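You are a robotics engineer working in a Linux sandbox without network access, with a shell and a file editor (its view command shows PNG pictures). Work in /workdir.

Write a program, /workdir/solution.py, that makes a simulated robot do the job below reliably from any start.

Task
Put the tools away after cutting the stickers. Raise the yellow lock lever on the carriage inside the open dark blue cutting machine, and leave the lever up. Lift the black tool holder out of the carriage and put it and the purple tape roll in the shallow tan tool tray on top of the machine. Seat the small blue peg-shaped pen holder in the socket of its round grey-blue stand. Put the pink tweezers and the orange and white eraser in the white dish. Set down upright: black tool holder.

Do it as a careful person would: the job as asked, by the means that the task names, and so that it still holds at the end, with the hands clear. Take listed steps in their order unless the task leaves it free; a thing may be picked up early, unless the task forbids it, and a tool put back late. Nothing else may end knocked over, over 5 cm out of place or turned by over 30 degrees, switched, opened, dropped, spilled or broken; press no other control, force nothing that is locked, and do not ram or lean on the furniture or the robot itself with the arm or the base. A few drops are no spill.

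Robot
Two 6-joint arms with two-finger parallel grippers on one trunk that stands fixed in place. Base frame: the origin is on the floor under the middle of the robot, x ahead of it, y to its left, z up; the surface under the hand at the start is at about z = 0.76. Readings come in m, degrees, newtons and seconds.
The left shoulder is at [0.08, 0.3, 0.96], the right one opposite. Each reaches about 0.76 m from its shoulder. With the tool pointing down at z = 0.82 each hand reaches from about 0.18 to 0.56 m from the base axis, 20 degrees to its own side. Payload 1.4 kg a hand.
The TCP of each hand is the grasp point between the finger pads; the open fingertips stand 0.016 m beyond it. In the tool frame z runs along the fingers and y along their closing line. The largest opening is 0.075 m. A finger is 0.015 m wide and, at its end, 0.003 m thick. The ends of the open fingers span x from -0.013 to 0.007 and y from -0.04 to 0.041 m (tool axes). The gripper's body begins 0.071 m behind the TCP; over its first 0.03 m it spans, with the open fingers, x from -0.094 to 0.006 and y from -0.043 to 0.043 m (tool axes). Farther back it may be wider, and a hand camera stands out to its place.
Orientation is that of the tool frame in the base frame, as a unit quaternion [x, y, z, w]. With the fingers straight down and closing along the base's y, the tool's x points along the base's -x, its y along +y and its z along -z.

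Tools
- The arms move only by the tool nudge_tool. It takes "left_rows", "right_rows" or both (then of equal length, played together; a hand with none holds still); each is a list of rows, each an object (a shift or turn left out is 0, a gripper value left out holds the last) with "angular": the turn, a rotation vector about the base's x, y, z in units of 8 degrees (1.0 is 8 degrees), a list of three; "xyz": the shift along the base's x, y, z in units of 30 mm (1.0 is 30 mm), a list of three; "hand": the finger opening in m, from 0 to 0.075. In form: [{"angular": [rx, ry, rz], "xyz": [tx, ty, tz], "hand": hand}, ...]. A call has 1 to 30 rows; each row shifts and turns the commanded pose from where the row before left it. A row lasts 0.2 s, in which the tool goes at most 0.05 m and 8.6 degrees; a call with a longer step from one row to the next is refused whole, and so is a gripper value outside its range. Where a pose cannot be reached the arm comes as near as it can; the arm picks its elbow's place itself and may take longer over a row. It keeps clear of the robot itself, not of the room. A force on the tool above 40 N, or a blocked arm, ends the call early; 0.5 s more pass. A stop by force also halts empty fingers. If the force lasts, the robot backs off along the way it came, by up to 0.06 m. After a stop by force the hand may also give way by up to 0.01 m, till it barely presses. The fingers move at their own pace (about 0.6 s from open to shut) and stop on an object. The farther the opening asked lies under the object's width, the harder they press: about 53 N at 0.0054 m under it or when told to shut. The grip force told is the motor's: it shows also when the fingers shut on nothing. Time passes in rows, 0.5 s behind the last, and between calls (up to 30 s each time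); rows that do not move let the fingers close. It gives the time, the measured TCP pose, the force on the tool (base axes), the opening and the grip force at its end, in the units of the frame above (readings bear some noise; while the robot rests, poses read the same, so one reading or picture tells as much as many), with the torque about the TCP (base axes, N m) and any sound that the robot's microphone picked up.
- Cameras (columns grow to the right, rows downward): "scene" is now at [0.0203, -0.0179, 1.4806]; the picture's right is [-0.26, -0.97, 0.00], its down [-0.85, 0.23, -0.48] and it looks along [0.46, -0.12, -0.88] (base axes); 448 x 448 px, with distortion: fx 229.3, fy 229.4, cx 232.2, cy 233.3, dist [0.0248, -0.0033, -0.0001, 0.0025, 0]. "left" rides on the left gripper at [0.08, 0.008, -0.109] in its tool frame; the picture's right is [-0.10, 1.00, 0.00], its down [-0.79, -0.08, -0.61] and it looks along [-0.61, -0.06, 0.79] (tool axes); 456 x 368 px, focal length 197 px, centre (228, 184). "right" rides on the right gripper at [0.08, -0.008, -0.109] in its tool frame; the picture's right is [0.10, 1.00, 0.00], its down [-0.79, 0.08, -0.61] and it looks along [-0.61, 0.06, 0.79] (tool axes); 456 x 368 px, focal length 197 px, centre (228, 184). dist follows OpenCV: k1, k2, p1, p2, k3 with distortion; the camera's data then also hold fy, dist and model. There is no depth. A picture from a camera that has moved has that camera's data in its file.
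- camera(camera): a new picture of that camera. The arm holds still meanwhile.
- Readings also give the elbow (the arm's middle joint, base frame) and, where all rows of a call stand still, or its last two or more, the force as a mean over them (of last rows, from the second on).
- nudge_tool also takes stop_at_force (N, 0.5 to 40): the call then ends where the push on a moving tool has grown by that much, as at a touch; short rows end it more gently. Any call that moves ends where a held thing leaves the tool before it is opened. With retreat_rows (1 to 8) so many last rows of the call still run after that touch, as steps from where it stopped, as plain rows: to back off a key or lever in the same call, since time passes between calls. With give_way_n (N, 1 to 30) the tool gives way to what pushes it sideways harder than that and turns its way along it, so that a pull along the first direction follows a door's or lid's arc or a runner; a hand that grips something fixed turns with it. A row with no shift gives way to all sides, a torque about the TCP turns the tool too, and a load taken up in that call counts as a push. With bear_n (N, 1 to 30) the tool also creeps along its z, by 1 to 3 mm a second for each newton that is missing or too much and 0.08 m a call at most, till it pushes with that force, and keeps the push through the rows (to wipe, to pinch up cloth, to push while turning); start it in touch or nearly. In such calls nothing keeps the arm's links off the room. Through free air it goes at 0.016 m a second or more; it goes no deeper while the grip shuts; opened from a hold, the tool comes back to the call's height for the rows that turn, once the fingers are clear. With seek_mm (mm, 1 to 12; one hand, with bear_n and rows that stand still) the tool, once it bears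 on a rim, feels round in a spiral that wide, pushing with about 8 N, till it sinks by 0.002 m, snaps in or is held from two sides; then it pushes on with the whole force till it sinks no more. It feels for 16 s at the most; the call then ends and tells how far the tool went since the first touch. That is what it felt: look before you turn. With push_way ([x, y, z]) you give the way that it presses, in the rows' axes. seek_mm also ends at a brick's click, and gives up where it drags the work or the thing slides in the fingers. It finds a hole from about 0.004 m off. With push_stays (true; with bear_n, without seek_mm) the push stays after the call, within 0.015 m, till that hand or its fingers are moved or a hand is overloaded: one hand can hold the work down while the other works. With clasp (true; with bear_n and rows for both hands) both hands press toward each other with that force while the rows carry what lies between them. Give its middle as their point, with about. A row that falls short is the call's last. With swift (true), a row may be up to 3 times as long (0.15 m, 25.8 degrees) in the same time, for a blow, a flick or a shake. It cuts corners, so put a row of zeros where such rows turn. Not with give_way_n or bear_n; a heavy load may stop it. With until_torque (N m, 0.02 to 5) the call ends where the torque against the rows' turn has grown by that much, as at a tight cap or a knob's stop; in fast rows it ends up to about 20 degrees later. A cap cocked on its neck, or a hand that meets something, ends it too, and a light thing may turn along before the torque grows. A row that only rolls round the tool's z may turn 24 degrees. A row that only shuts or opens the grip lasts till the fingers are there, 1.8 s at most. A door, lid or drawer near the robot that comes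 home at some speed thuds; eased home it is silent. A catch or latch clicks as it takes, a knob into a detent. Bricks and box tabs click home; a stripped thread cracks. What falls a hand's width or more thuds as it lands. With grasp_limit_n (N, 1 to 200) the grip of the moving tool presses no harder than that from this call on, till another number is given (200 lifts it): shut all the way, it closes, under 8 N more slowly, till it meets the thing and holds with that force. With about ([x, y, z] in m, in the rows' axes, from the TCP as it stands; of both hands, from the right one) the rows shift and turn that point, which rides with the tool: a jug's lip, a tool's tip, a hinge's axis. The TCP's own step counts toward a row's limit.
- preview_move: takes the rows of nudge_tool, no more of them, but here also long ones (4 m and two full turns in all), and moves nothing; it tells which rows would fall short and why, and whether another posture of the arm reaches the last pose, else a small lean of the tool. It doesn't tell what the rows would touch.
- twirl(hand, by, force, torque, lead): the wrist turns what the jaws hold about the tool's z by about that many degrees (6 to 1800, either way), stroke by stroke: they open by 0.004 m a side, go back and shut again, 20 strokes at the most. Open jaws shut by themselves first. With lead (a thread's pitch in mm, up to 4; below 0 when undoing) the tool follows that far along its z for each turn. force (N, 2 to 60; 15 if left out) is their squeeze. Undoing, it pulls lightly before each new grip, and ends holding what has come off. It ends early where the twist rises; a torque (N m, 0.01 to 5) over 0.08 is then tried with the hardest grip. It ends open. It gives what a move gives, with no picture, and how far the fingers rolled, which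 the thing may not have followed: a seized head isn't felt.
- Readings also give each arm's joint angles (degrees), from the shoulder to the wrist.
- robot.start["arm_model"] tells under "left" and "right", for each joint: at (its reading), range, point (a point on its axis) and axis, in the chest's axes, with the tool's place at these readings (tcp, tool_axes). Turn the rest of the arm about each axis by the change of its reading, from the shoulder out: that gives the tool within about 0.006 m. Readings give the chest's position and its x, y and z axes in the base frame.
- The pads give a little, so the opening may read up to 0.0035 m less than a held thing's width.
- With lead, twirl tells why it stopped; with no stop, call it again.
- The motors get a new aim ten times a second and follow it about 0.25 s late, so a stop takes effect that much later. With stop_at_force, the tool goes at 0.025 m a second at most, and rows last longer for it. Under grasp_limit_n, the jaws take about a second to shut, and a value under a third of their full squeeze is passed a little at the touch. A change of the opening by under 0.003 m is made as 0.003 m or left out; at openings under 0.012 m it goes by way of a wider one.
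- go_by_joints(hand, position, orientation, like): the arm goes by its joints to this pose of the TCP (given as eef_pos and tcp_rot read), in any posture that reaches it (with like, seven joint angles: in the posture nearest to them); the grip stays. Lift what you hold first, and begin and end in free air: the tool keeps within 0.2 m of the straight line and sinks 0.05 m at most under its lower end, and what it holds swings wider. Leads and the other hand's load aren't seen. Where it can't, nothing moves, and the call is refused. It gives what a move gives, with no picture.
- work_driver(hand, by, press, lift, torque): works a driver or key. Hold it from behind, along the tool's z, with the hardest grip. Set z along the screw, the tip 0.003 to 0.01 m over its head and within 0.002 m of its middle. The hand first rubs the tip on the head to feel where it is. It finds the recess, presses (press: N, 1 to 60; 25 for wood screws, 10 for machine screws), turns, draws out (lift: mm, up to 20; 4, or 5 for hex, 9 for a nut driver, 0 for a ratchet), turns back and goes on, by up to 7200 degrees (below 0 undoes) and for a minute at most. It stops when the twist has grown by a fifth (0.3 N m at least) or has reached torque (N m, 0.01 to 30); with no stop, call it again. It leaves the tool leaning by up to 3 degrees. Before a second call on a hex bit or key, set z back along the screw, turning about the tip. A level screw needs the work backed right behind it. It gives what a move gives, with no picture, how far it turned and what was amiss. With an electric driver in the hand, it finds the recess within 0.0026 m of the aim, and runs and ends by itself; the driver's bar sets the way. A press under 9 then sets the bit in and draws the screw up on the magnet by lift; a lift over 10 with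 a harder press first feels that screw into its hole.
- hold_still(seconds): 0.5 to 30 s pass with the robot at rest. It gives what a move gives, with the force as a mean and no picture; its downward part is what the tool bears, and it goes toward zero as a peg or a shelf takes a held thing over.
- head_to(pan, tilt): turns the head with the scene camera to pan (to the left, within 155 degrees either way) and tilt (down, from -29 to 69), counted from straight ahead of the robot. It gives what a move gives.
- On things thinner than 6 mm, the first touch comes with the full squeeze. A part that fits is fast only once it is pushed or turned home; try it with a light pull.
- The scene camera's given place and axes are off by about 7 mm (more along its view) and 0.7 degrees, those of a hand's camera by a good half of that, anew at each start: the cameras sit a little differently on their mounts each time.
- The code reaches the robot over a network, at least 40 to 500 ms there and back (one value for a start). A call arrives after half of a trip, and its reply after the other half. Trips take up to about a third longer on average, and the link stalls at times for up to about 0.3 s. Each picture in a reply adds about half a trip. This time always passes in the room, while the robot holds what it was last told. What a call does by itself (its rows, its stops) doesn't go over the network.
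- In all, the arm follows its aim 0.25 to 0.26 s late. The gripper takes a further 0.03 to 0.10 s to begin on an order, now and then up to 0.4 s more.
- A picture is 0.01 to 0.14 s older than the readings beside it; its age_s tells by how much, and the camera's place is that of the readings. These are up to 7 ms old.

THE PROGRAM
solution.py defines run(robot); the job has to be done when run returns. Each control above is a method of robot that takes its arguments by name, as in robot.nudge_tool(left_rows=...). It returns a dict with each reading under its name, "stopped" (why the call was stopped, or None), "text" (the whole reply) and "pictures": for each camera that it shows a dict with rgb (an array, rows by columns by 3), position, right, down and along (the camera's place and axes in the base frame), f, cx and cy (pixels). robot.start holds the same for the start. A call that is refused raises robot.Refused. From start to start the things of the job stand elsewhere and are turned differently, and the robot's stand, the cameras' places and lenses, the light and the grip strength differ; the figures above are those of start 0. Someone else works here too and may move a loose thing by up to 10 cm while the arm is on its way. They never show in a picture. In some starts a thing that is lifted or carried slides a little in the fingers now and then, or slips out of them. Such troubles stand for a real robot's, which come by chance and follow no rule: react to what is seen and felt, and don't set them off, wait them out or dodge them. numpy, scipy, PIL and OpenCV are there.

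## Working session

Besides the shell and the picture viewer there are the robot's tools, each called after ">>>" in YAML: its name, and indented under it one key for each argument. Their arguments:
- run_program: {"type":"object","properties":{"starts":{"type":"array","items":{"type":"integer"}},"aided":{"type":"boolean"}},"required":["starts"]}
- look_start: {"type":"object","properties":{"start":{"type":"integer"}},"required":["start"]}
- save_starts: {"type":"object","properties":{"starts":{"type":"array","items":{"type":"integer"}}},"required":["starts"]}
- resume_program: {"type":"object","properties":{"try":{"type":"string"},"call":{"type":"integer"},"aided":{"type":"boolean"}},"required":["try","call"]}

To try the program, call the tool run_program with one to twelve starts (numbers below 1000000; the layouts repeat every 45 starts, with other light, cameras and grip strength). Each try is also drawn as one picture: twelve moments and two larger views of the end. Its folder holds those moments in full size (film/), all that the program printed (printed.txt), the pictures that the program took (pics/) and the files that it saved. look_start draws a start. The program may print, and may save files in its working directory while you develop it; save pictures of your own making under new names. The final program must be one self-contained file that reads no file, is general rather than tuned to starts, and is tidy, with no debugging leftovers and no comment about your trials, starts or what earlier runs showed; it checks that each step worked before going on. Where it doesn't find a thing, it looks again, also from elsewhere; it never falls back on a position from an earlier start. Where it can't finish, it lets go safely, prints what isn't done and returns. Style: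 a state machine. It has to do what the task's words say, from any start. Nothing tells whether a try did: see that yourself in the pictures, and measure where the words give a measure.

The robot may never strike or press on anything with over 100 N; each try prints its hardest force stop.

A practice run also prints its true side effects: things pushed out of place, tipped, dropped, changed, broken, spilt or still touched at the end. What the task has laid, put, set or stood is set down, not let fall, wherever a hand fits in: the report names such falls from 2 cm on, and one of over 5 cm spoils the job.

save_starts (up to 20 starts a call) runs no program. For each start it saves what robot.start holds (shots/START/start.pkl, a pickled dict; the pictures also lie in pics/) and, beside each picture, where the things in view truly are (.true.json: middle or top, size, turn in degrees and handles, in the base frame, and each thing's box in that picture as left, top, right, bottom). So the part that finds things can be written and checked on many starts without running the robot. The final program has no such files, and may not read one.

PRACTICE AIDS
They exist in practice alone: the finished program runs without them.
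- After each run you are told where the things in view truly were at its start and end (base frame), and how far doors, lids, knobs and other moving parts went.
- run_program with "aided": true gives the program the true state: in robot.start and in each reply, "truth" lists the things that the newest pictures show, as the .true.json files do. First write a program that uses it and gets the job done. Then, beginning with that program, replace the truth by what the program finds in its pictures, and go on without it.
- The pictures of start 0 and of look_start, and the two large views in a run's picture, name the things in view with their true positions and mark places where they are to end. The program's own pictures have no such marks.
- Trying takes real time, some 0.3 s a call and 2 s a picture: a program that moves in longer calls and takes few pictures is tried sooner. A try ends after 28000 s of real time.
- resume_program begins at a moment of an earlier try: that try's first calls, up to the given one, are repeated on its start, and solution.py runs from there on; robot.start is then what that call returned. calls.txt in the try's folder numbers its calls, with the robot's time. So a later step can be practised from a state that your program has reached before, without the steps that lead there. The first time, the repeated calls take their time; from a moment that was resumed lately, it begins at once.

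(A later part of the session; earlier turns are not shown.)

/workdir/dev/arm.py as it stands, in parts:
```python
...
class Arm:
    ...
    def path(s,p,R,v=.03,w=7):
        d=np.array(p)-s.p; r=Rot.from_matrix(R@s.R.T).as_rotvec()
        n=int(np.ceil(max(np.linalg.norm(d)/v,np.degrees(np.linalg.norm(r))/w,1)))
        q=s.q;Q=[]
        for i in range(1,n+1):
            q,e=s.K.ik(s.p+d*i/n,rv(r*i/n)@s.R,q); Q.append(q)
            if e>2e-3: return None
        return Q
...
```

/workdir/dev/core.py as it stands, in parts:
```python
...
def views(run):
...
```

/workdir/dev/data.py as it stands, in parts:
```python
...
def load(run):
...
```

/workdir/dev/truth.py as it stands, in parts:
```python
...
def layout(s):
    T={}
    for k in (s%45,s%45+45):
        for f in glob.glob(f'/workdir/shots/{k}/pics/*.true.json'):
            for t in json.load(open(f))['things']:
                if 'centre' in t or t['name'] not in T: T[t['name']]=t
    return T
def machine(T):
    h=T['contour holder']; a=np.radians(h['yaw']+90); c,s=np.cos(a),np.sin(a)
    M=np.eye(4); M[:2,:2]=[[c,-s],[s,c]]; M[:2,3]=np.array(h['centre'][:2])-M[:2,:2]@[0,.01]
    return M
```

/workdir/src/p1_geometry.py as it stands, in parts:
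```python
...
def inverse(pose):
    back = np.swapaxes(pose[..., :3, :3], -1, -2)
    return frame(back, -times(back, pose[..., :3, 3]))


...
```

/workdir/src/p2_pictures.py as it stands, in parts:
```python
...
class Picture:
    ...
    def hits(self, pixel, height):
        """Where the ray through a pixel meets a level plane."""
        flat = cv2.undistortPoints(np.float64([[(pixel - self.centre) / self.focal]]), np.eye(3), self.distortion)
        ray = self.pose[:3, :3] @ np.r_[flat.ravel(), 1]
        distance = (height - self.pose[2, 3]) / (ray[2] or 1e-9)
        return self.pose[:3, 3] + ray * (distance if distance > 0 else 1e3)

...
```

```bash
cd /workdir; cat src/p5_things.py; cat dev/core.py dev/harness.py dev/truth.py dev/t10.py; cat solution.py
```

```text
# ---------------------------------------------------------------- the loose things

class Colour:
    """A range of hue (degrees from red toward blue), of saturation and of light."""

    def __init__(self, hue=(-180, 180), saturation=(0, 9), light=(15, 999)):
        self.ranges = np.array([hue, saturation, light], float)

    def mask(self, picture):
        light, red, blue = tints(cv2.GaussianBlur(picture.layers, (0, 0), 0.8))
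        values = np.dstack([np.arctan2(blue, red) / DEG, np.hypot(red, blue), light])
        return ((values >= self.ranges[:, 0]) & (values <= self.ranges[:, 1])).all(2) & ~picture.blind


class Kind:
    """How a thing looks and can rest. Its frame has z up and the origin under its middle.

    Its parts have one of the colours; its trim, if any, is a second colour with parts of its
    own. A rest is a tilt about y (degrees), the origin's height (mm) and whether the heading shows.
    """

    def __init__(self, name, colours, parts, trim=None, rests=((0, 0, False),)):
        self.name, self.colours, self.parts, self.trim, self.rests = name, colours, parts, trim, rests
        self.coloured = np.concatenate(parts)
        self.points = np.concatenate(parts + (trim[1] if trim else []))


PEG_TOP = [lathe((13.5, 29.5), (13.5, 32)), lathe((8.7, 32), (8.7, 48.7), (7.6, 50))]
PEG_BARREL = [lathe((8.5, 29.5), (8.5, 13.5), (6, 9), (4.5, 0))]
PEG_RESTS = ((0, 0, False), (73, 4.3, True), (105, 21.5, True))

PEN = Kind("pen holder", [Colour((85, 112), (0.3, 9)), Colour((65, 104), (0.13, 9)), Colour((60, 125), (0.1, 9))],
           PEG_TOP, (Colour(saturation=(0, 0.11), light=(30, 999)), PEG_BARREL), PEG_RESTS)
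TAPE = Kind("tape roll", [Colour((55, 90), (0.12, 0.5), (30, 999))], [lathe((22.7, 0), (22.7, 15))])
STAND = Kind("stand", [Colour((138, 180), (0.08, 0.35), (22, 999))],
             [lathe((30, 0), (30, 3), (14, 10)), lathe((13.5, 10), (13.5, 30))])
DISH = Kind("dish", [Colour(saturation=(0, 0.08), light=(85, 999)), Colour(saturation=(0, 0.08), light=(120, 999))],
            [lathe((30, 0), (50, 18), (60, 38), (59, 41))])
TWEEZERS = Kind("tweezers", [Colour((3, 42), (0.16, 9), (30, 999))],
                [np.r_[cuboid([-63], (-4.5, 4.5), (0, 2)), cuboid([20], (-5.5, 5.5), (0, 5)),
                       cuboid([51], (-2, 2), (0, 6))]],
                (Colour(saturation=(0, 0.15), light=(50, 999)), [cuboid((53, 63), (0, 4), (0, 6))]),
                ((0, 0, True),))
ERASER = Kind("eraser", [Colour((-62, -20), (0.48, 9), (28, 999)), Colour((-48, -20), (0.36, 9), (75, 999))],
              [cuboid((-29, 8), (-11.3, 11.3), (0, 12))],
              (Colour(saturation=(0, 0.15), light=(60, 999)), [cuboid((10, 31), (-10, 10), (0, 11))]),
              ((0, 0, True),))

# Level surfaces from the highest down: height, then the ranges of x and y.
SURFACES = ((TRAY_FLOOR, (0.035, 0.112), (-0.01, 0.21)), (0.894, (0.013, 0.14), (-0.265, 0.265)),
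            (COVER_TOP, (-0.203, -0.06), (-0.229, 0.229)), (0.792, (-0.06, 0.14), (-0.23, 0.23)),
            (TABLE, (-0.47, 0.15), (-0.65, 0.65)))


class Sighting:
    """A thing's pose in the machine's frame, the height that it rests on, and how well it fitted."""

    def __init__(self, kind, pose, floor, score):
        self.kind, self.pose, self.floor, self.score = kind, pose, floor, score
        self.middle = apply(pose, (kind.points.min(0) + kind.points.max(0)) / 2)
        self.upright = pose[2, 2] > 0.9


def centroid(mask):
    return np.argwhere(mask).mean(0)[::-1]


def fit_blob(kind, picture, blob, trim, window):
    """The resting pose in which the thing covers the blob best."""
    corner = np.array([window[1].start, window[0].start])
    seen, open_view = centroid(blob) + corner, ~picture.blind[window]

    def attempt(rest, heading):
        rotation = yawed(heading) @ turn([0, rest[0] * DEG, 0])
        middle = rotation @ kind.coloured.mean(0) + UP * rest[1] * MM
        for floor, xs, ys in SURFACES:
            x, y, height = picture.hits(seen, floor + middle[2])
            if xs[0] < x < xs[1] and ys[0] < y < ys[1]:
                break
        else:
            return Sighting(kind, frame(), TABLE, 0.0), heading, rest
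        pose = frame(rotation, [x - middle[0], y - middle[1], floor + rest[1] * MM])
        for _ in range(3):
            camera = inverse(pose) @ picture.pose
            drawn = picture.covered([kind.coloured], camera, window=window) & open_view
            if drawn.any():
                shift = picture.hits(seen, height) - picture.hits(centroid(drawn) + corner, height)
                pose = moved(pose, np.clip(shift, -0.03, 0.03))
        score = (drawn & blob).sum() / (drawn | blob).sum()
        if kind.trim:
            expected = picture.covered(kind.trim[1], camera, window=window) & open_view & ~drawn
            score *= 1 - 0.4 * (expected & ~trim).sum() / (expected.sum() + 0.2 * blob.sum())
        score *= 0.5 + 0.5 * picture.shows(picture.pixels(kind.points, camera), 0).mean()
        return Sighting(kind, pose, floor, score), heading, rest

    def best(attempts):
        return max(attempts, key=lambda result: result[0].score)

    sighting, heading, rest = best(attempt(rest, heading) for rest in kind.rests
                                   for heading in range(0, 360 if rest[2] else 1, 12))
    if rest[2] and sighting.score > 0.25:
        sighting = best(attempt(rest, heading + step) for step in np.arange(-9, 9.1, 1.5))[0]
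    return sighting


def sightings(kind, picture):
    """All places where the picture seems to show the thing, the best first."""
    trim = (kind.trim[0] if kind.trim else Colour()).mask(picture)
    size = np.linalg.norm(np.ptp(kind.coloured, axis=0))
    found = []
    for colour in kind.colours:
        mask = cv2.morphologyEx(colour.mask(picture).astype(np.uint8), cv2.MORPH_CLOSE, np.ones((3, 3)))
        for contour in cv2.findContours(mask, cv2.RETR_LIST, cv2.CHAIN_APPROX_SIMPLE)[0]:
            middle, radius = cv2.minEnclosingCircle(contour)
            depth = apply(inverse(picture.pose), picture.hits(np.array(middle), TABLE + 0.02))[2]
            share = 2 * (radius + 0.5) * min(depth, 1.2) / picture.focal[0] / size
            if radius < 1.2 or not 0.25 < share < 8 or cv2.contourArea(contour, True) > 0:
                continue
            (x, y), reach = np.round(middle).astype(int), int(3 * radius + 6)
            window = np.s_[max(y - reach, 0):y + reach, max(x - reach, 0):x + reach]
            blob = cv2.fillConvexPoly(np.zeros_like(mask), cv2.convexHull(contour), 1)[window] > 0
            blob &= ~picture.blind[window]
            if (mask[window] & blob).sum() > 0.4 * blob.sum():
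                found.append(fit_blob(kind, picture, blob, trim[window], window))
    distinct = []
    for sighting in sorted(found, key=lambda sighting: -sighting.score):
        if sighting.score > 0.3 and all(np.linalg.norm(sighting.middle - s.middle) > 0.03 for s in distinct):
            distinct.append(sighting)
    return distinct
import glob,sys,pickle
sys.path.insert(0,'/workdir/dev')
for f in sorted(glob.glob('/workdir/src/p*.py')): exec(compile(open(f).read(),f,'exec'))
from truth import layout,machine
from mont import mont
np.set_printoptions(precision=2,suppress=True,linewidth=170)
def views(run):
    L=pickle.load(open(run+'/log.pkl','rb')); V=[]; last=dict(L[0][2]); cast={}
    for i,(n,kw,o) in enumerate(L[1:]):
        last.update(o)
        if n=='camera':
            h=kw['camera']; raw=o['pictures'][h]; cast.setdefault(h,colour_cast(raw['rgb']))
            d=dict(h=h,raw=raw,pic=Picture(raw,cast[h]),tag=o.get('tag'),truth={t['name']:t for t in o.get('truth',[])},call=i+1)
            if h!='scene':
                d['tool']=frame(Rotation.from_quat(last[h+'_tcp_rot']).as_matrix(),last[h+'_eef_pos']); d['w']=last[h+'_gripper_width']; d['q']=np.radians(last[h+'_joint angles'])[[0,1,3,4,5,6]]
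            V.append(d)
    return V,L[0][2]
def rgb_of(pic):
    l,a,b=np.moveaxis(pic.layers,-1,0); g=l-(a+b)/3; return np.clip(np.dstack([g+a,g,g+b]),0,255)
def draw(pic,items,sc=2,g=.6):
    a=(255*(rgb_of(pic)/255.)**g).astype('uint8'); a[pic.blind]=a[pic.blind]*.7; a=cv2.resize(a,None,fx=sc,fy=sc,interpolation=cv2.INTER_CUBIC)
    for body,cam in items:
        e,P,q,n,ok=find_edges(body,pic,cam,2); uv=pic.pixels(P,cam); good=ok&(np.linalg.norm(q-uv,axis=1)<1.2)
        for u,k in zip(uv,good): cv2.circle(a,tuple(((u+.5)*sc).astype(int)),1,(0,255,0) if k else (255,0,0),-1)
    return a
from core import *
class Rec:
    "records every call"
    def __init__(s,robot): s._r=robot; s.start=robot.start; s.Refused=robot.Refused; s.L=[('start',{},robot.start)]; s.truth={}; s.note(robot.start); s.tag=None; s.t=0
    def note(s,o):
        for t in o.get('truth',[]) or []:
            if 'centre' in t or t['name'] not in s.truth or 'centre' not in s.truth[t['name']]: s.truth[t['name']]=t
    def __getattr__(s,n):
        def f(**kw):
            o=getattr(s._r,n)(**kw); o['tag']=s.tag; s.L.append((n,kw,o)); s.note(o); s.t=o.get('t',s.t); return o
        return f
    def save(s): pickle.dump(s.L,open('log.pkl','wb'))
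OUT=open('out.txt','w')
def log(*a): print(*a,file=OUT,flush=True)
def setup(R):
    A={h:Arm(R,h) for h in('left','right')}
    for a in A.values():
        a.glide(moved(a.pose,[0,0,.1]),speed=.15); a.swing(a.solve(frame(aim(0,60),[.45,a.sign*.33,1.1]))[0]); log('cal',a.calibrate_camera())
        a.swing(a.solve(frame(aim(a.sign*60,10),[.2,a.sign*.55,1.0]))[0])
    R.head_to(pan=0,tilt=55); raw=R.camera(camera='scene')['pictures']['scene']; b=find_machine(Picture(raw,colour_cast(raw['rgb'])))
    for a in A.values(): a.base=b
    return A
def err(a,T): return twist_between(T,a.pose)*np.r_[[1/DEG]*3,[1e3]*3]
def look(a,tag=''):
    T=a.pose; a.robot.tag=tag; p=a.look(); m=a.last_match; log('  look',tag,len(a.robot.L)-1,p.sure,'%.2f'%m.score,m.count,err(a,T)); return p
import json,pickle,numpy as np,glob
def layout(s):
    T={}
    for k in (s%45,s%45+45):
        for f in glob.glob(f'/workdir/shots/{k}/pics/*.true.json'):
            for t in json.load(open(f))['things']:
                if 'centre' in t or t['name'] not in T: T[t['name']]=t
    return T
def machine(T):
    h=T['contour holder']; a=np.radians(h['yaw']+90); c,s=np.cos(a),np.sin(a)
    M=np.eye(4); M[:2,:2]=[[c,-s],[s,c]]; M[:2,3]=np.array(h['centre'][:2])-M[:2,:2]@[0,.01]
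    return M
from core import *
import time
K={'pen holder':PEN,'washi tape':TAPE,'holder stand':STAND,'sorting dish':DISH,'craft tweezers':TWEEZERS,'eraser':ERASER}
SC=pickle.load(open('/tmp/SC.pkl','rb')); t0=time.time()
for n,k in K.items():
    E=[];bad=[];fp=[]
    for s,pic,T,TM in SC:
        F=sightings(k,pic); L=layout(s)
        if n not in L or 'centre' not in L[n]: continue
        c=apply(inverse(TM),L[n]['centre']); good=[f for f in F if np.linalg.norm((f.middle-c)[:2])<.03]
        if good: E.append([*(good[0].middle-c)[:2]*1e3,good[0].score])
        elif n in T: bad.append(s)
        fp+=[(s,round(f.score,2),np.round(f.middle,2).tolist()) for f in F if f not in good and f.score>.45]
    E=np.array(E); print(n,len(E),'mean',E.mean(0),'sd',E.std(0),'min score',np.sort(E[:,2])[:4],'missed',bad,'false',len(fp),str(sorted(fp,key=lambda f:-f[1])[:4]).replace('np.float64',''))
print(time.time()-t0)
D=pickle.load(open('/tmp/D2.pkl','rb'))
for n,k in K.items():
    print(n,end=': ')
    for v in D:
        if v['tag']!=n: continue
        pic=v['pic']; pic.layers=pic.layers.astype('f'); pic.pose=v['cam']; F=sightings(k,pic); t=layout(v['arm'][0])[n]
        c=apply(inverse(v['TM']),t.get('centre',t.get('top')))
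        if not F: print(v['arm'][0],'NONE',end=' | '); continue
        f=F[0]; yaw=lambda f:(np.degrees(np.arctan2(f.pose[1,0],f.pose[0,0]))-t['yaw']+180)%360-180
        print('%.2f'%f.score,np.round((f.middle-c)[:2]*1e3).astype(int),*(['%.0f'%yaw(f)] if k.rests[0][2] or not f.upright else []),*(['2nd %.2f'%F[1].score] if len(F)>1 else []),end=' | ')
    print()
print(time.time()-t0)
import sys
sys.path.insert(0,'/workdir/dev')
from harness import *
def run(robot):
    R=Rec(robot)
    try: go(R)
    finally: R.save()
def go(R):
    A=setup(R); a=A['left']; b=A['right']
    B=a.base
    a.swing(a.solve(B@frame(aim(0,52),[.46,.15,1.02]))[0]); b.swing(b.solve(B@frame(aim(80,52),[.36,-.04,1.08]))[0]); R.tag='side'; b.picture(); a.fingers(0.02); b.picture()
    b.swing(b.solve(B@frame(aim(60,45),[.25,-.0,1.06]))[0]); b.picture(); 
    b.swing(b.solve(B@frame(aim(-60,10),[.2,-.55,1.0]))[0])
    hd=-20;L=55
    for p,l in (((-.2,.1,1.0),20),((-.12,.06,.95),40),((-.05,.03,.9),L)):
        T=frame(aim(hd,l),p); a.swing(a.solve(T)[0]); log('swing',err(a,T)); look(a)
    a.fingers(0,20)
    Rm=aim(hd,L); tip=lambda p:frame(Rm,np.array(p)*MM-Rm@[0,0,.016])
    def g(p,s=.03,settle=True):
        T=tip(p); a.glide(T,speed=s,learn=settle); e=err(a,T)[3:]
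        if settle: a.settle(T)
        log(p,e,err(a,T)[3:],R.L[-1][2]['left_ft_force']); look(a,str(p)); log('    lever',R.truth['holder lock lever']['now'],R.truth['plotter carriage']['now'])
    g((-40,10,855)); g((-25,6,847)); g((-18,6,846)); g((-11,5,846),.015)
    for p in((-10.5,0,846),(-10.5,-5,846),(-9,-11,846),(-6,-17,846),(-1,-22,846),(5,-24,846),(9,-24,846)): g(p,.015,False)
    g((-30,-15,850)); g((-40,10,880)); log(a.lag/DEG)
```

View /workdir/start0/pics/000_scene.png

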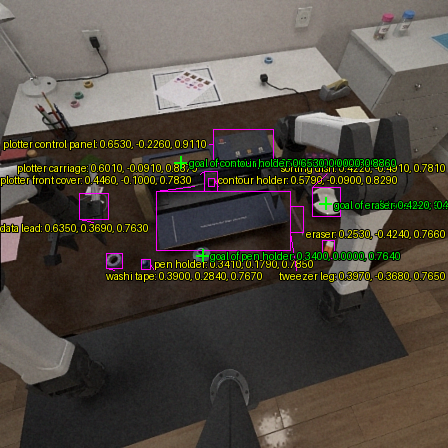

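```bash
cd /workdir; ls runs runs/009_start7 runs/009_start7/film /tmp/*.pkl; cat runs/009_start7/out.txt; cat dev/mont.py; python -c "
import sys; sys.path.insert(0,'dev')
from truth import *
for k,v in layout(0).items(): print(k,{a:b for a,b in v.items() if a not in('name','box')})
"
```

```text
/tmp/D.pkl
/tmp/D2.pkl
/tmp/E.pkl
/tmp/SC.pkl
/tmp/ba.pkl
/tmp/tracks.pkl

runs:
002_start1
005_start0
006_start1
007_start4
008_start23
008_start29
008_start3
008_start30
008_start37
008_start7
009_start7

runs/009_start7:
calls.txt
film
film.png
log.pkl
out.txt
pics
printed.txt
solution.py

runs/009_start7/film:
00_0s.png
01_12s.png
02_24s.png
03_26s.png
04_42s.png
05_58s.png
06_74s.png
07_85s.png
08_96s.png
09_102s.png
10_116s.png
11_129s.png
cal True
cal True
swing [ 0.   -0.15 -0.01  0.06  0.19  1.06]
  look  23 True 0.92 188 [-0.38  1.31  0.25  7.2   0.76 -0.71]
swing [ 0.06  0.17  0.26  1.34  2.   -1.55]
  look  25 True 0.99 248 [ 0.05 -0.11  0.05  0.75  1.46 -0.5 ]
swing [-0.01  0.07  0.31 -0.08  2.2   0.61]
  look  27 True 0.87 179 [ 0.02 -0.12 -0.07  0.86  0.4   0.28]
(-40, 10, 855) [0.87 0.46 2.38] [-1.28  1.37 -2.42] [0.0, -0.1, -0.3]
  look (-40, 10, 855) 33 True 0.99 234 [-0.    0.08 -0.03  0.49  0.68 -0.89]
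    lever 0.0 0.09
(-25, 6, 847) [-0.72 -0.29 -1.23] [-0.7  -0.78 -0.55] [-5.8, 3.3, -0.2]
  look (-25, 6, 847) 38 True 0.90 237 [-0.   -0.03  0.04  0.01  0.29 -0.21]
    lever 0.0 0.09
(-18, 6, 846) [ 0.44  1.25 -0.3 ] [ 0.66 -0.45  0.9 ] [-1.0, 0.4, 1.9]
  look (-18, 6, 846) 43 True 0.89 229 [-0.07 -0.03 -0.2  -0.45 -1.21  0.27]
    lever 0.0 0.09
(-11, 5, 846) [0.81 0.1  1.46] [-0.64  1.21 -0.46] [-8.7, 3.2, 0.3]
  look (-11, 5, 846) 48 True 0.89 229 [ 0.01 -0.07 -0.13 -0.34 -1.09  0.22]
    lever 0.0 0.09
(-10.5, 0, 846) [-0.35  0.7  -0.56] [-0.35  0.7  -0.56] [-10.2, 4.7, 1.2]
  look (-10.5, 0, 846) 50 True 0.89 225 [ 0.01 -0.03  0.19  1.1   2.02 -0.2 ]
    lever 0.0 0.09
(-10.5, -5, 846) [2.22 2.74 2.09] [2.22 2.74 2.09] [-8.0, 3.7, 0.5]
  look (-10.5, -5, 846) 52 True 0.90 223 [ 0.03  0.05  0.03  0.24  0.75 -0.55]
    lever 0.2 0.09
(-9, -11, 846) [4.46 7.85 1.78] [4.46 7.85 1.78] [-6.9, 4.5, 0.2]
  look (-9, -11, 846) 54 True 0.89 221 [ 0.07 -0.07  0.05  0.31  0.77  0.2 ]
    lever 2.0 0.0901
(-6, -17, 846) [3.44 6.25 3.23] [3.44 6.25 3.23] [0.1, 1.1, -0.6]
  look (-6, -17, 846) 56 True 0.88 210 [-0.02  0.08  0.04 -0.27  0.3  -0.7 ]
    lever 29.4 0.0902
(-1, -22, 846) [1.87 4.77 2.11] [1.87 4.77 2.11] [-7.0, 5.2, 1.1]
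  look (-1, -22, 846) 58 True 0.89 208 [ 0.03 -0.09 -0.    0.35  0.15  0.66]
    lever 53.5 0.0902
(5, -24, 846) [2.3  1.79 4.34] [2.3  1.79 4.34] [-7.5, 3.7, 0.3]
  look (5, -24, 846) 60 True 0.87 194 [-0.04  0.04 -0.06 -0.26 -0.15 -0.38]
    lever 75.0 0.0903
(9, -24, 846) [-1.04  1.48  4.29] [-1.04  1.48  4.29] [-15.2, 7.4, 1.1]
  look (9, -24, 846) 62 True 0.87 192 [-0.   -0.03 -0.12 -0.26 -0.61  0.41]
    lever 75.0 0.0903
(-30, -15, 850) [ 0.41  0.37 -1.9 ] [ 0.13  0.96 -1.53] [4.0, -2.3, -0.1]
  look (-30, -15, 850) 67 True 0.89 229 [-0.    0.18 -0.04 -0.24  0.   -1.19]
    lever 75.0 0.0904
(-40, 10, 880) [ 1.32 -0.42  0.75] [ 0.62 -0.42  0.47] [-2.0, 0.7, -1.5]
  look (-40, 10, 880) 71 True 1.00 217 [-0.07 -0.01  0.03 -0.15  0.18  0.2 ]
    lever 75.0 0.0904
[[-0.22 -0.92 -0.34 -0.58 -0.32 -0.08]
 [ 0.27  0.71  0.56 -0.03  0.44  0.38]]
import sys,glob,numpy as np,cv2
def mont(ims,out,cols=3,sc=1.0,g=0.6,flip=True,labels=None):
    T=[]
    for i,a in enumerate(ims):
        if isinstance(a,str): 
            lab=a.split('/')[-1]; fl=flip and 'scene' not in a; a=cv2.imread(a)[...,::-1]
        else: lab=str(i); fl=flip
        if labels: lab=str(labels[i])
        if fl: a=a[::-1,::-1]
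        a=(255*(a/255.)**g).astype('uint8')
        a=cv2.resize(a,None,fx=sc,fy=sc,interpolation=cv2.INTER_CUBIC)
        cv2.putText(a,lab,(3,14),0,.5,(0,255,0),1)
        T.append(a)
    h=max(t.shape[0] for t in T); w=max(t.shape[1] for t in T)
    rows=-(-len(T)//cols); M=np.zeros((rows*h,cols*w,3),'uint8')
    for i,t in enumerate(T): M[i//cols*h:i//cols*h+t.shape[0],i%cols*w:i%cols*w+t.shape[1]]=t
    cv2.imwrite(out,M[...,::-1])
if __name__=='__main__':
    mont(sys.argv[3:],'/workdir/view/a.png',int(sys.argv[1]),float(sys.argv[2]))
washi tape {'centre': [0.39, 0.284, 0.767], 'size': [0.046, 0.045, 0.015], 'yaw': 60.0, 'tilt': 0, 'foot_top_z': [0.76, 0.775]}
plotter tool tray {'top': [0.653, 0.0, 0.886], 'size': [0.21, 0.068], 'yaw': -90.0}
holder lock lever {'centre': [0.578, -0.104, 0.84], 'handles': [[0.571, -0.105, 0.845]], 'moves': 'turns', 'axis': [0.0, 0.0, 1.0], 'pivot': [0.592, -0.104, 0.838], 'now': 0.0, 'shut_open': [0.0, 75.0]}
contour holder {'centre': [0.579, -0.09, 0.829], 'size': [0.027, 0.027, 0.05], 'yaw': -90.0, 'tilt': 0, 'foot_top_z': [0.804, 0.854]}
pen holder {'centre': [0.341, 0.179, 0.785], 'size': [0.027, 0.027, 0.05], 'yaw': 179.0, 'tilt': 0, 'foot_top_z': [0.76, 0.81]}
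holder stand {'top': [0.34, 0.0, 0.764], 'size': [0.018, 0.018], 'yaw': -90.0}
craft tweezers {'centre': [0.389, -0.368, 0.761], 'size': [0.126, 0.01, 0.001], 'yaw': 179.0, 'tilt': 0, 'foot_top_z': [0.76, 0.761]}
sorting dish {'centre': [0.422, -0.491, 0.781], 'size': [0.12, 0.117, 0.041], 'yaw': 41.0, 'tilt': 0, 'foot_top_z': [0.76, 0.801]}
eraser {'centre': [0.253, -0.424, 0.766], 'size': [0.062, 0.022, 0.012], 'yaw': -42.0, 'tilt': 0, 'foot_top_z': [0.76, 0.772]}
tweezer leg {'centre': [0.397, -0.368, 0.765], 'moves': 'turns', 'axis': [-0.03, -1.0, 0.0], 'pivot': [0.452, -0.369, 0.761], 'now': -0.0, 'shut_open': [0.0, 3.0]}
plotter front cover {'centre': [0.446, -0.1, 0.783], 'handles': [[0.378, -0.093, 0.793]], 'moves': 'turns', 'axis': [0.0, -1.0, 0.0], 'pivot': [0.512, -0.1, 0.782], 'now': 119.6, 'shut_open': [0.0, 120.0]}
data lead connector {'centre': [0.557, 0.464, 0.764], 'size': [0.04, 0.015, 0.008], 'yaw': 117.0, 'tilt': 0, 'foot_top_z': [0.76, 0.767]}
plotter control panel {'centre': [0.653, -0.226, 0.911], 'handles': [[0.702, -0.216, 0.922]], 'moves': 'turns', 'axis': [0.0, -1.0, 0.0], 'pivot': [0.609, -0.226, 0.899], 'now': 12.0, 'shut_open': [12.0, 62.0]}
data lead {'centre': [0.635, 0.369, 0.763], 'corners': [[0.688, 0.327, 0.763], [0.649, 0.444, 0.763], [0.567, 0.446, 0.763], [0.611, 0.315, 0.763]], 'top_z': 0.763}
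paper offcut {'centre': [0.654, 0.35, 0.761], 'corners': [[0.682, 0.36, 0.76], [0.658, 0.379, 0.76], [0.627, 0.341, 0.76], [0.65, 0.322, 0.76]], 'top_z': 0.761, 'own_corners': [[0.658, 0.379, 0.76], [0.627, 0.341, 0.76], [0.65, 0.322, 0.76], [0.682, 0.36, 0.76]], 'lies_open': 1.0}
plotter carriage {'centre': [0.601, -0.091, 0.837], 'moves': 'slides', 'axis': [0.0, -1.0, 0.0], 'now': 0.09, 'shut_open': [-0.052, 0.252]}
craft plotter {'centre': [0.611, -0.1, 0.829], 'size': [0.532, 0.213, 0.139], 'yaw': -90.0, 'tilt': 0, 'foot_top_z': [0.76, 0.899]}
```

View /workdir/runs/009_start7/film.png

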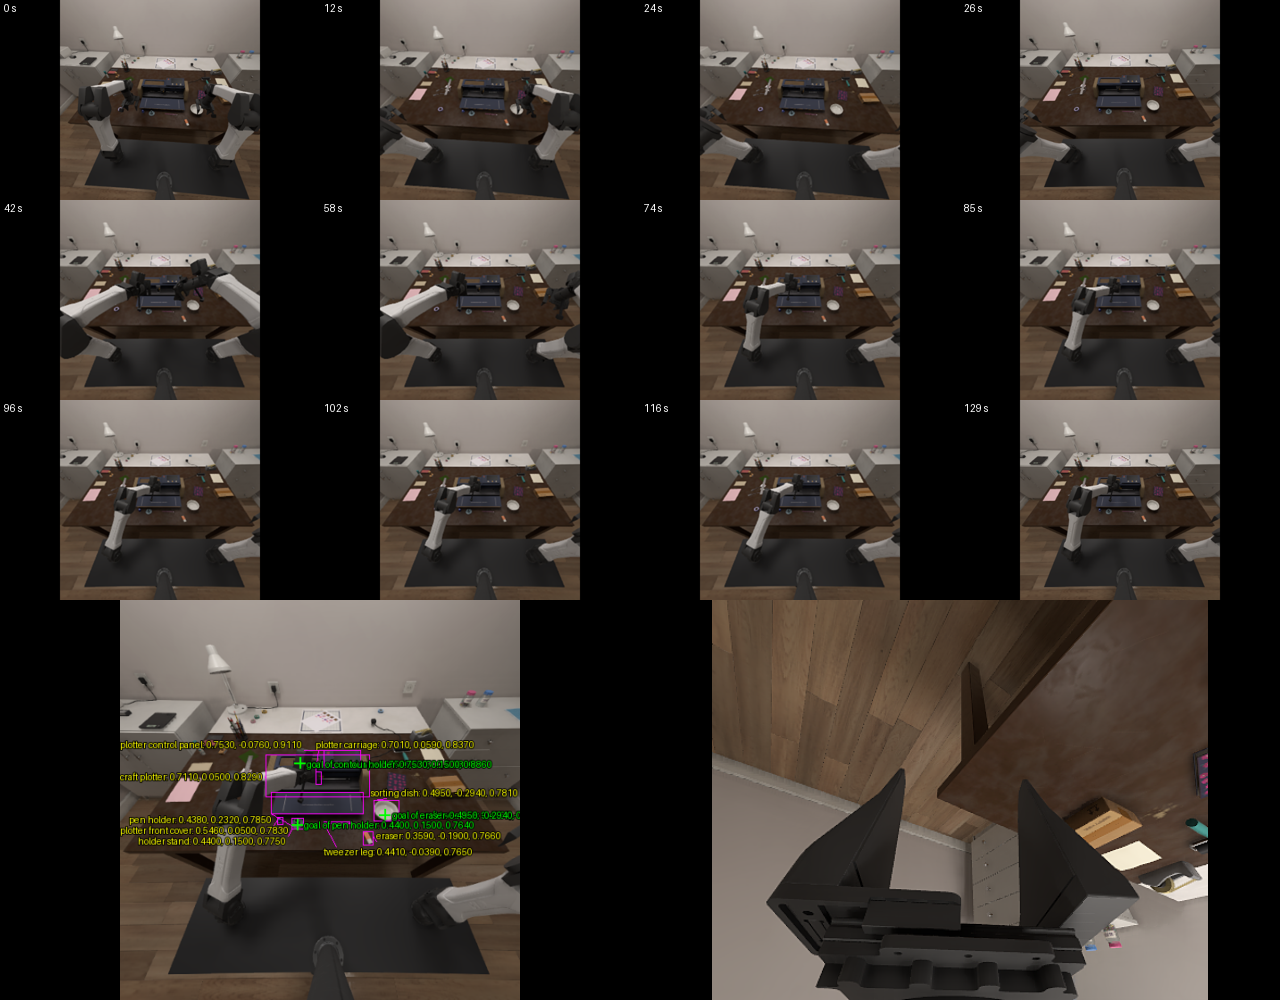

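```bash
cd /workdir; ls runs/009_start7/pics | grep png | tr '\n' ' '; rm -f view/a.png; python dev/mont.py 2 1.5 $(ls runs/009_start7/pics/*.png | sed -n '6p;10p;12p;24p')
```

```text
000_left.png 000_right.png 000_scene.png 004_left.png 010_right.png 014_scene.png 021_right.png 023_right.png 026_right.png 032_left.png 034_left.png 037_left.png 044_left.png 050_left.png 056_left.png 062_left.png 065_left.png 067_left.png 069_left.png 072_left.png 074_left.png 076_left.png 079_left.png 085_left.png 089_left.png 
```

View /workdir/view/a.png

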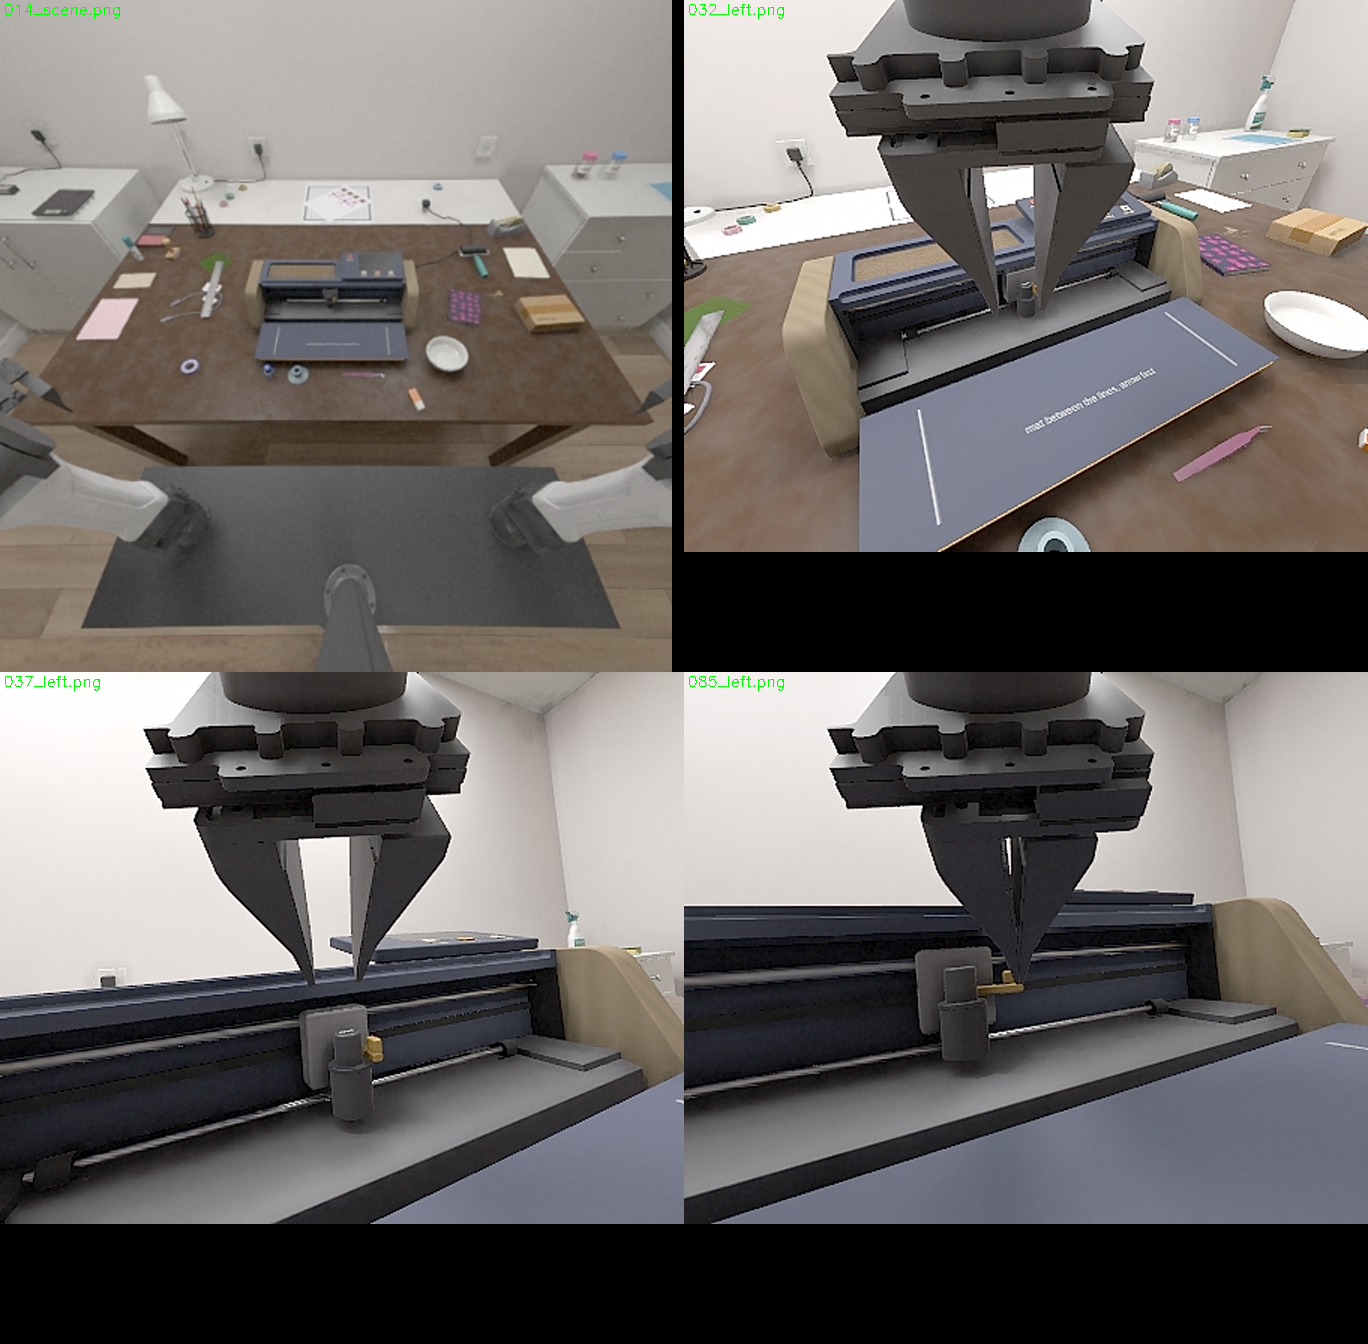

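```bash
cd /workdir; python -c "
import sys; sys.path.insert(0,'dev')
from core import *
S=pickle.load(open('shots/0/start.pkl','rb')); m=S['arm_model']['left']
for k in m: print(k,np.round(m[k],3).tolist())
for s in (2,25,26,12,23):
    T=layout(s); M=machine(T); print(s,'base in M',inverse(M)[:2,3],'yaw',np.degrees(np.arctan2(M[1,0],M[0,0])).round(),{n[:8]:(np.round(T[n]['centre'][:2],2).tolist(),T[n]['yaw']) for n in ('washi tape','pen holder','craft tweezers','eraser','sorting dish')})
print(np.array([[s,*inverse(machine(layout(s)))[:2,3]] for s in range(45)]).T)
"; rm -f view/a.png; python dev/mont.py 3 1 shots/{2,25,26}/pics/000_scene.png
```

```text
at [0.24, 26.43, 0.0, 92.44, 62.09, 90.47, -0.25]
range [[-148.0, 173.0], [-88.0, 118.0], [0.0, 0.0], [2.0, 175.0], [-88.0, 88.0], [2.0, 178.0], [-118.0, 118.0]]
point [[0.06, 0.3, -0.041], [0.08, 0.3, 0.0], [0.08, 0.3, 0.0], [0.198, 0.299, 0.236], [0.441, 0.298, 0.171], [0.479, 0.298, 0.096], [0.439, 0.299, 0.061]]
axis [[0.0, 0.0, -1.0], [0.004, 1.0, 0.0], [0.0, 0.0, 0.0], [0.004, 1.0, 0.0], [0.004, 1.0, 0.0], [1.0, -0.004, -0.017], [0.017, -0.008, 1.0]]Traceback (most recent call last):
  File "<string>", line 5, in <module>
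    for k in m: print(k,np.round(m[k],3).tolist())
                        ~~~~~~~~^^^^^^^^
    return _wrapfunc(a, 'round', decimals=decimals, out=out)
    return _wrapit(obj, method, *args, **kwds)
    result = getattr(arr, method)(*args, **kwds)
numpy._core._exceptions._UFuncOutputCastingError: Cannot cast ufunc 'multiply' output from dtype('float64') to dtype('bool') with casting rule 'same_kind'
```

View /workdir/view/a.png

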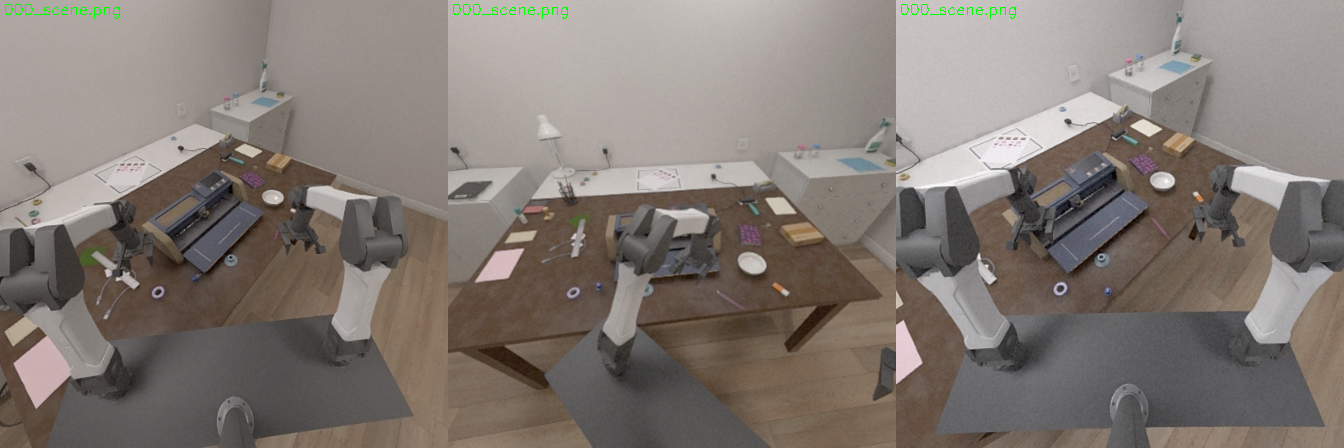

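```bash
cd /workdir; python -c "
import sys; sys.path.insert(0,'dev')
from core import *
S=pickle.load(open('shots/0/start.pkl','rb')); m=S['arm_model']['left']
print({k:m[k] for k in m if k not in('at','range','point','axis')}); print([k for k in S])
for s in (2,25,26,12,23):
    T=layout(s); M=machine(T); S=pickle.load(open(f'shots/{s}/start.pkl','rb')); print(s,S['head pan, tilt'],'M at',M[:2,3],'yaw',np.degrees(np.arctan2(M[1,0],M[0,0])).round(),{n[:8]:(np.round(T[n]['centre'][:2],2).tolist(),T[n]['yaw']) for n in ('washi tape','pen holder','craft tweezers','eraser','sorting dish')})
print(np.round(np.array([[*machine(layout(s))[:2,3]] for s in range(45)]).T,2))
print([round(pickle.load(open(f'shots/{s}/start.pkl','rb'))['head pan, tilt'][0]) for s in range(45)])
"
```

```text
{'slides': [False, False, False, False, False, False, False], 'tcp': [0.393, 0.3002, -0.0688], 'tool_axes': [[-0.9998, 0.0087, 0.0168], [0.0088, 0.9999, 0.0082], [-0.0167, 0.0083, -0.9998]]}
['stopped', 'text', 't', 'left_eef_pos', 'left_tcp_rot', 'left_ft_force', 'left_ft_torque', 'left_gripper_width', 'left_gripper_force', 'left_joint angles', 'left_elbow', 'right_eef_pos', 'right_tcp_rot', 'right_ft_force', 'right_ft_torque', 'right_gripper_width', 'right_gripper_force', 'right_joint angles', 'right_elbow', 'chest position', 'chest axes', 'head pan, tilt', 'pictures', 'arm_model']
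2 [-5.9, 51.4] M at [0.69 0.06] yaw 45.0 {'washi ta': ([0.33, 0.26], -43.0), 'pen hold': ([0.38, 0.11], 51.0), 'craft tw': ([0.6, -0.3], -30.0), 'eraser': ([0.72, -0.44], 61.0), 'sorting ': ([0.82, -0.32], -129.0)}
25 [37.9, 43.0] M at [0.55 0.55] yaw 45.0 {'washi ta': ([0.12, 0.67], -44.0), 'pen hold': ([0.19, 0.6], 50.0), 'craft tw': ([0.48, 0.15], 89.0), 'eraser': ([0.66, 0.01], -102.0), 'sorting ': ([0.69, 0.16], -42.0)}Traceback (most recent call last):
  File "<string>", line 7, in <module>
    T=layout(s); M=machine(T); S=pickle.load(open(f'shots/{s}/start.pkl','rb')); print(s,S['head pan, tilt'],'M at',M[:2,3],'yaw',np.degrees(np.arctan2(M[1,0],M[0,0])).round(),{n[:8]:(np.round(T[n]['centre'][:2],2).tolist(),T[n]['yaw']) for n in ('washi tape','pen holder','craft tweezers','eraser','sorting dish')})
                                                                                                                                                                                                 ~^^^
KeyError: 'craft tweezers'
```

```bash
cd /workdir; python -c "
import sys; sys.path.insert(0,'dev')
from core import *
V,S=views('runs/009_start7'); p=[v for v in V if v['h']=='scene'][0]['pic']
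for z in (.87,.893,.91):
  print(z,[p.hits(np.array(u)/1.5,z)[:2].round(3).tolist() for u in ((146,467),(556,466),(82,627),(619,628),(350,565))])
L=pickle.load(open('runs/009_start7/log.pkl','rb')); print(L[60][2]['text'][:1500]); print(L[59][2]['text'][:1200])
"; cat runs/009_start7/printed.txt | head -30; cat dev/t11.py
```

```text
0.87 [[0.166, 0.417], [0.17, -0.427], [-0.068, 0.418], [-0.065, -0.42], [0.006, -0.003]]
0.893 [[0.161, 0.402], [0.165, -0.412], [-0.064, 0.402], [-0.062, -0.404], [0.007, -0.003]]
0.91 [[0.157, 0.39], [0.161, -0.4], [-0.061, 0.391], [-0.059, -0.393], [0.007, -0.003]]
taken
t: 114.2
left_eef_pos: [0.6731, 0.0271, 0.8656]
left_tcp_rot: [0.15, 0.866, -0.08, 0.47]
left_ft_force: [-7.5, 3.7, 0.3]
left_ft_torque: [-0.04, -0.07, -0.01]
left_gripper_width: 0.0
left_gripper_force: 13.4
left_joint angles: [25.0, 60.0, 0.0, 57.2, 5.9, 94.6, 2.8]
left_elbow: [0.2851, 0.1951, 1.0921]
right_eef_pos: [0.1997, -0.5516, 1.0001]
right_tcp_rot: [0.501, 0.861, -0.045, 0.075]
right_ft_force: [-0.3, 0.6, 0.0]
right_ft_torque: [0.0, -0.01, -0.04]
right_gripper_width: 0.0751
right_gripper_force: 0.1
right_joint angles: [-60.9, 3.9, 0.0, 95.0, 71.1, 90.0, -0.5]
right_elbow: [0.079, -0.333, 1.2229]
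left joints allow a turn about the tool's z of: [120.0, -110.0]
chest position: [0.0001, 0.0, 0.9602]
chest axes: [[1.0, 0.0, 0.0], [0.0, 1.0, 0.0], [0.0, 0.0, 1.0]]
head pan, tilt: [0.0, 55.1]
heard: click
from core import *
D=pickle.load(open('/tmp/D2.pkl','rb')); SC=pickle.load(open('/tmp/SC.pkl','rb')); I=[]
def top(pic,O,h,k):
    xs=np.arange(-80,80.1,.4)*MM; ys=np.arange(-20,20.1,.4)*MM; cam=inverse(O)@pic.pose
    px=pic.pixels(np.stack([*np.meshgrid(xs,ys),np.full((len(ys),len(xs)),h)],-1),cam); a=sample(rgb_of(pic),px); m=sample(k.colour.mask(pic).astype('f'),px)>.5
    a=(255*(a/255)**.6).astype('uint8'); a[m&~cv2.erode(m.astype('uint8'),np.ones((3,3))).astype(bool)]=(0,255,0); a[:4,::25]=255; a[:10,200]=255; return a
for n,k,h in(('craft tweezers',TWEEZERS,.003),('eraser',ERASER,.012)):
    W=[v for v in D if v['tag']==n and v['arm'][0]!=3]
    for v in W[:12]:
        pic=v['pic']; pic.layers=pic.layers.astype('f'); pic.pose=v['cam']; t=layout(v['arm'][0])[n]; I.append(top(pic,inverse(v['TM'])@frame(yawed(t['yaw']),[*t['centre'][:2],.76]),h,k))
def crop(pic,c,r):
    u=pic.pixels(c,pic.pose); k=r*200/apply(inverse(pic.pose),c)[2]/200
    return cv2.warpAffine((255*(rgb_of(pic)/255)**.6).astype('uint8'),np.array([[k,0,u[0]-200*k],[0,k,u[1]-50*k]]),(401,101),flags=cv2.INTER_CUBIC|cv2.WARP_INVERSE_MAP)
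for v in D:
    if v['tag']=='craft tweezers':
        v['pic'].layers=v['pic'].layers.astype('f'); v['pic'].pose=v['cam']; F=sightings(TWEEZERS,v['pic'])
        if len(F)>1 and F[1].score>.55: I.append(crop(v['pic'],F[1].middle,.15))
for s,pic,T,TM in SC:
    if s in(0,30,27,38): I+=[crop(pic,f.middle,.3) for f in sightings(TWEEZERS,pic) if f.middle[0]>-.1 and f.score>.5][:1]
    if s in(36,42,44,26): I+=[crop(pic,f.middle,.3) for f in sightings(ERASER,pic) if f.middle[0]>-.05 and f.score>.5][:1]
mont(I,'/workdir/view/a.png',4,1,g=1,flip=False)
for n in ('pen holder','washi tape','sorting dish','craft tweezers','eraser','flowered notebook'):
    P=np.array([apply(inverse(machine(layout(s))),layout(s)[n]['centre']) for s in range(45) if 'centre' in layout(s).get(n,{})]); print(n,len(P),P.min(0),P.max(0))
```

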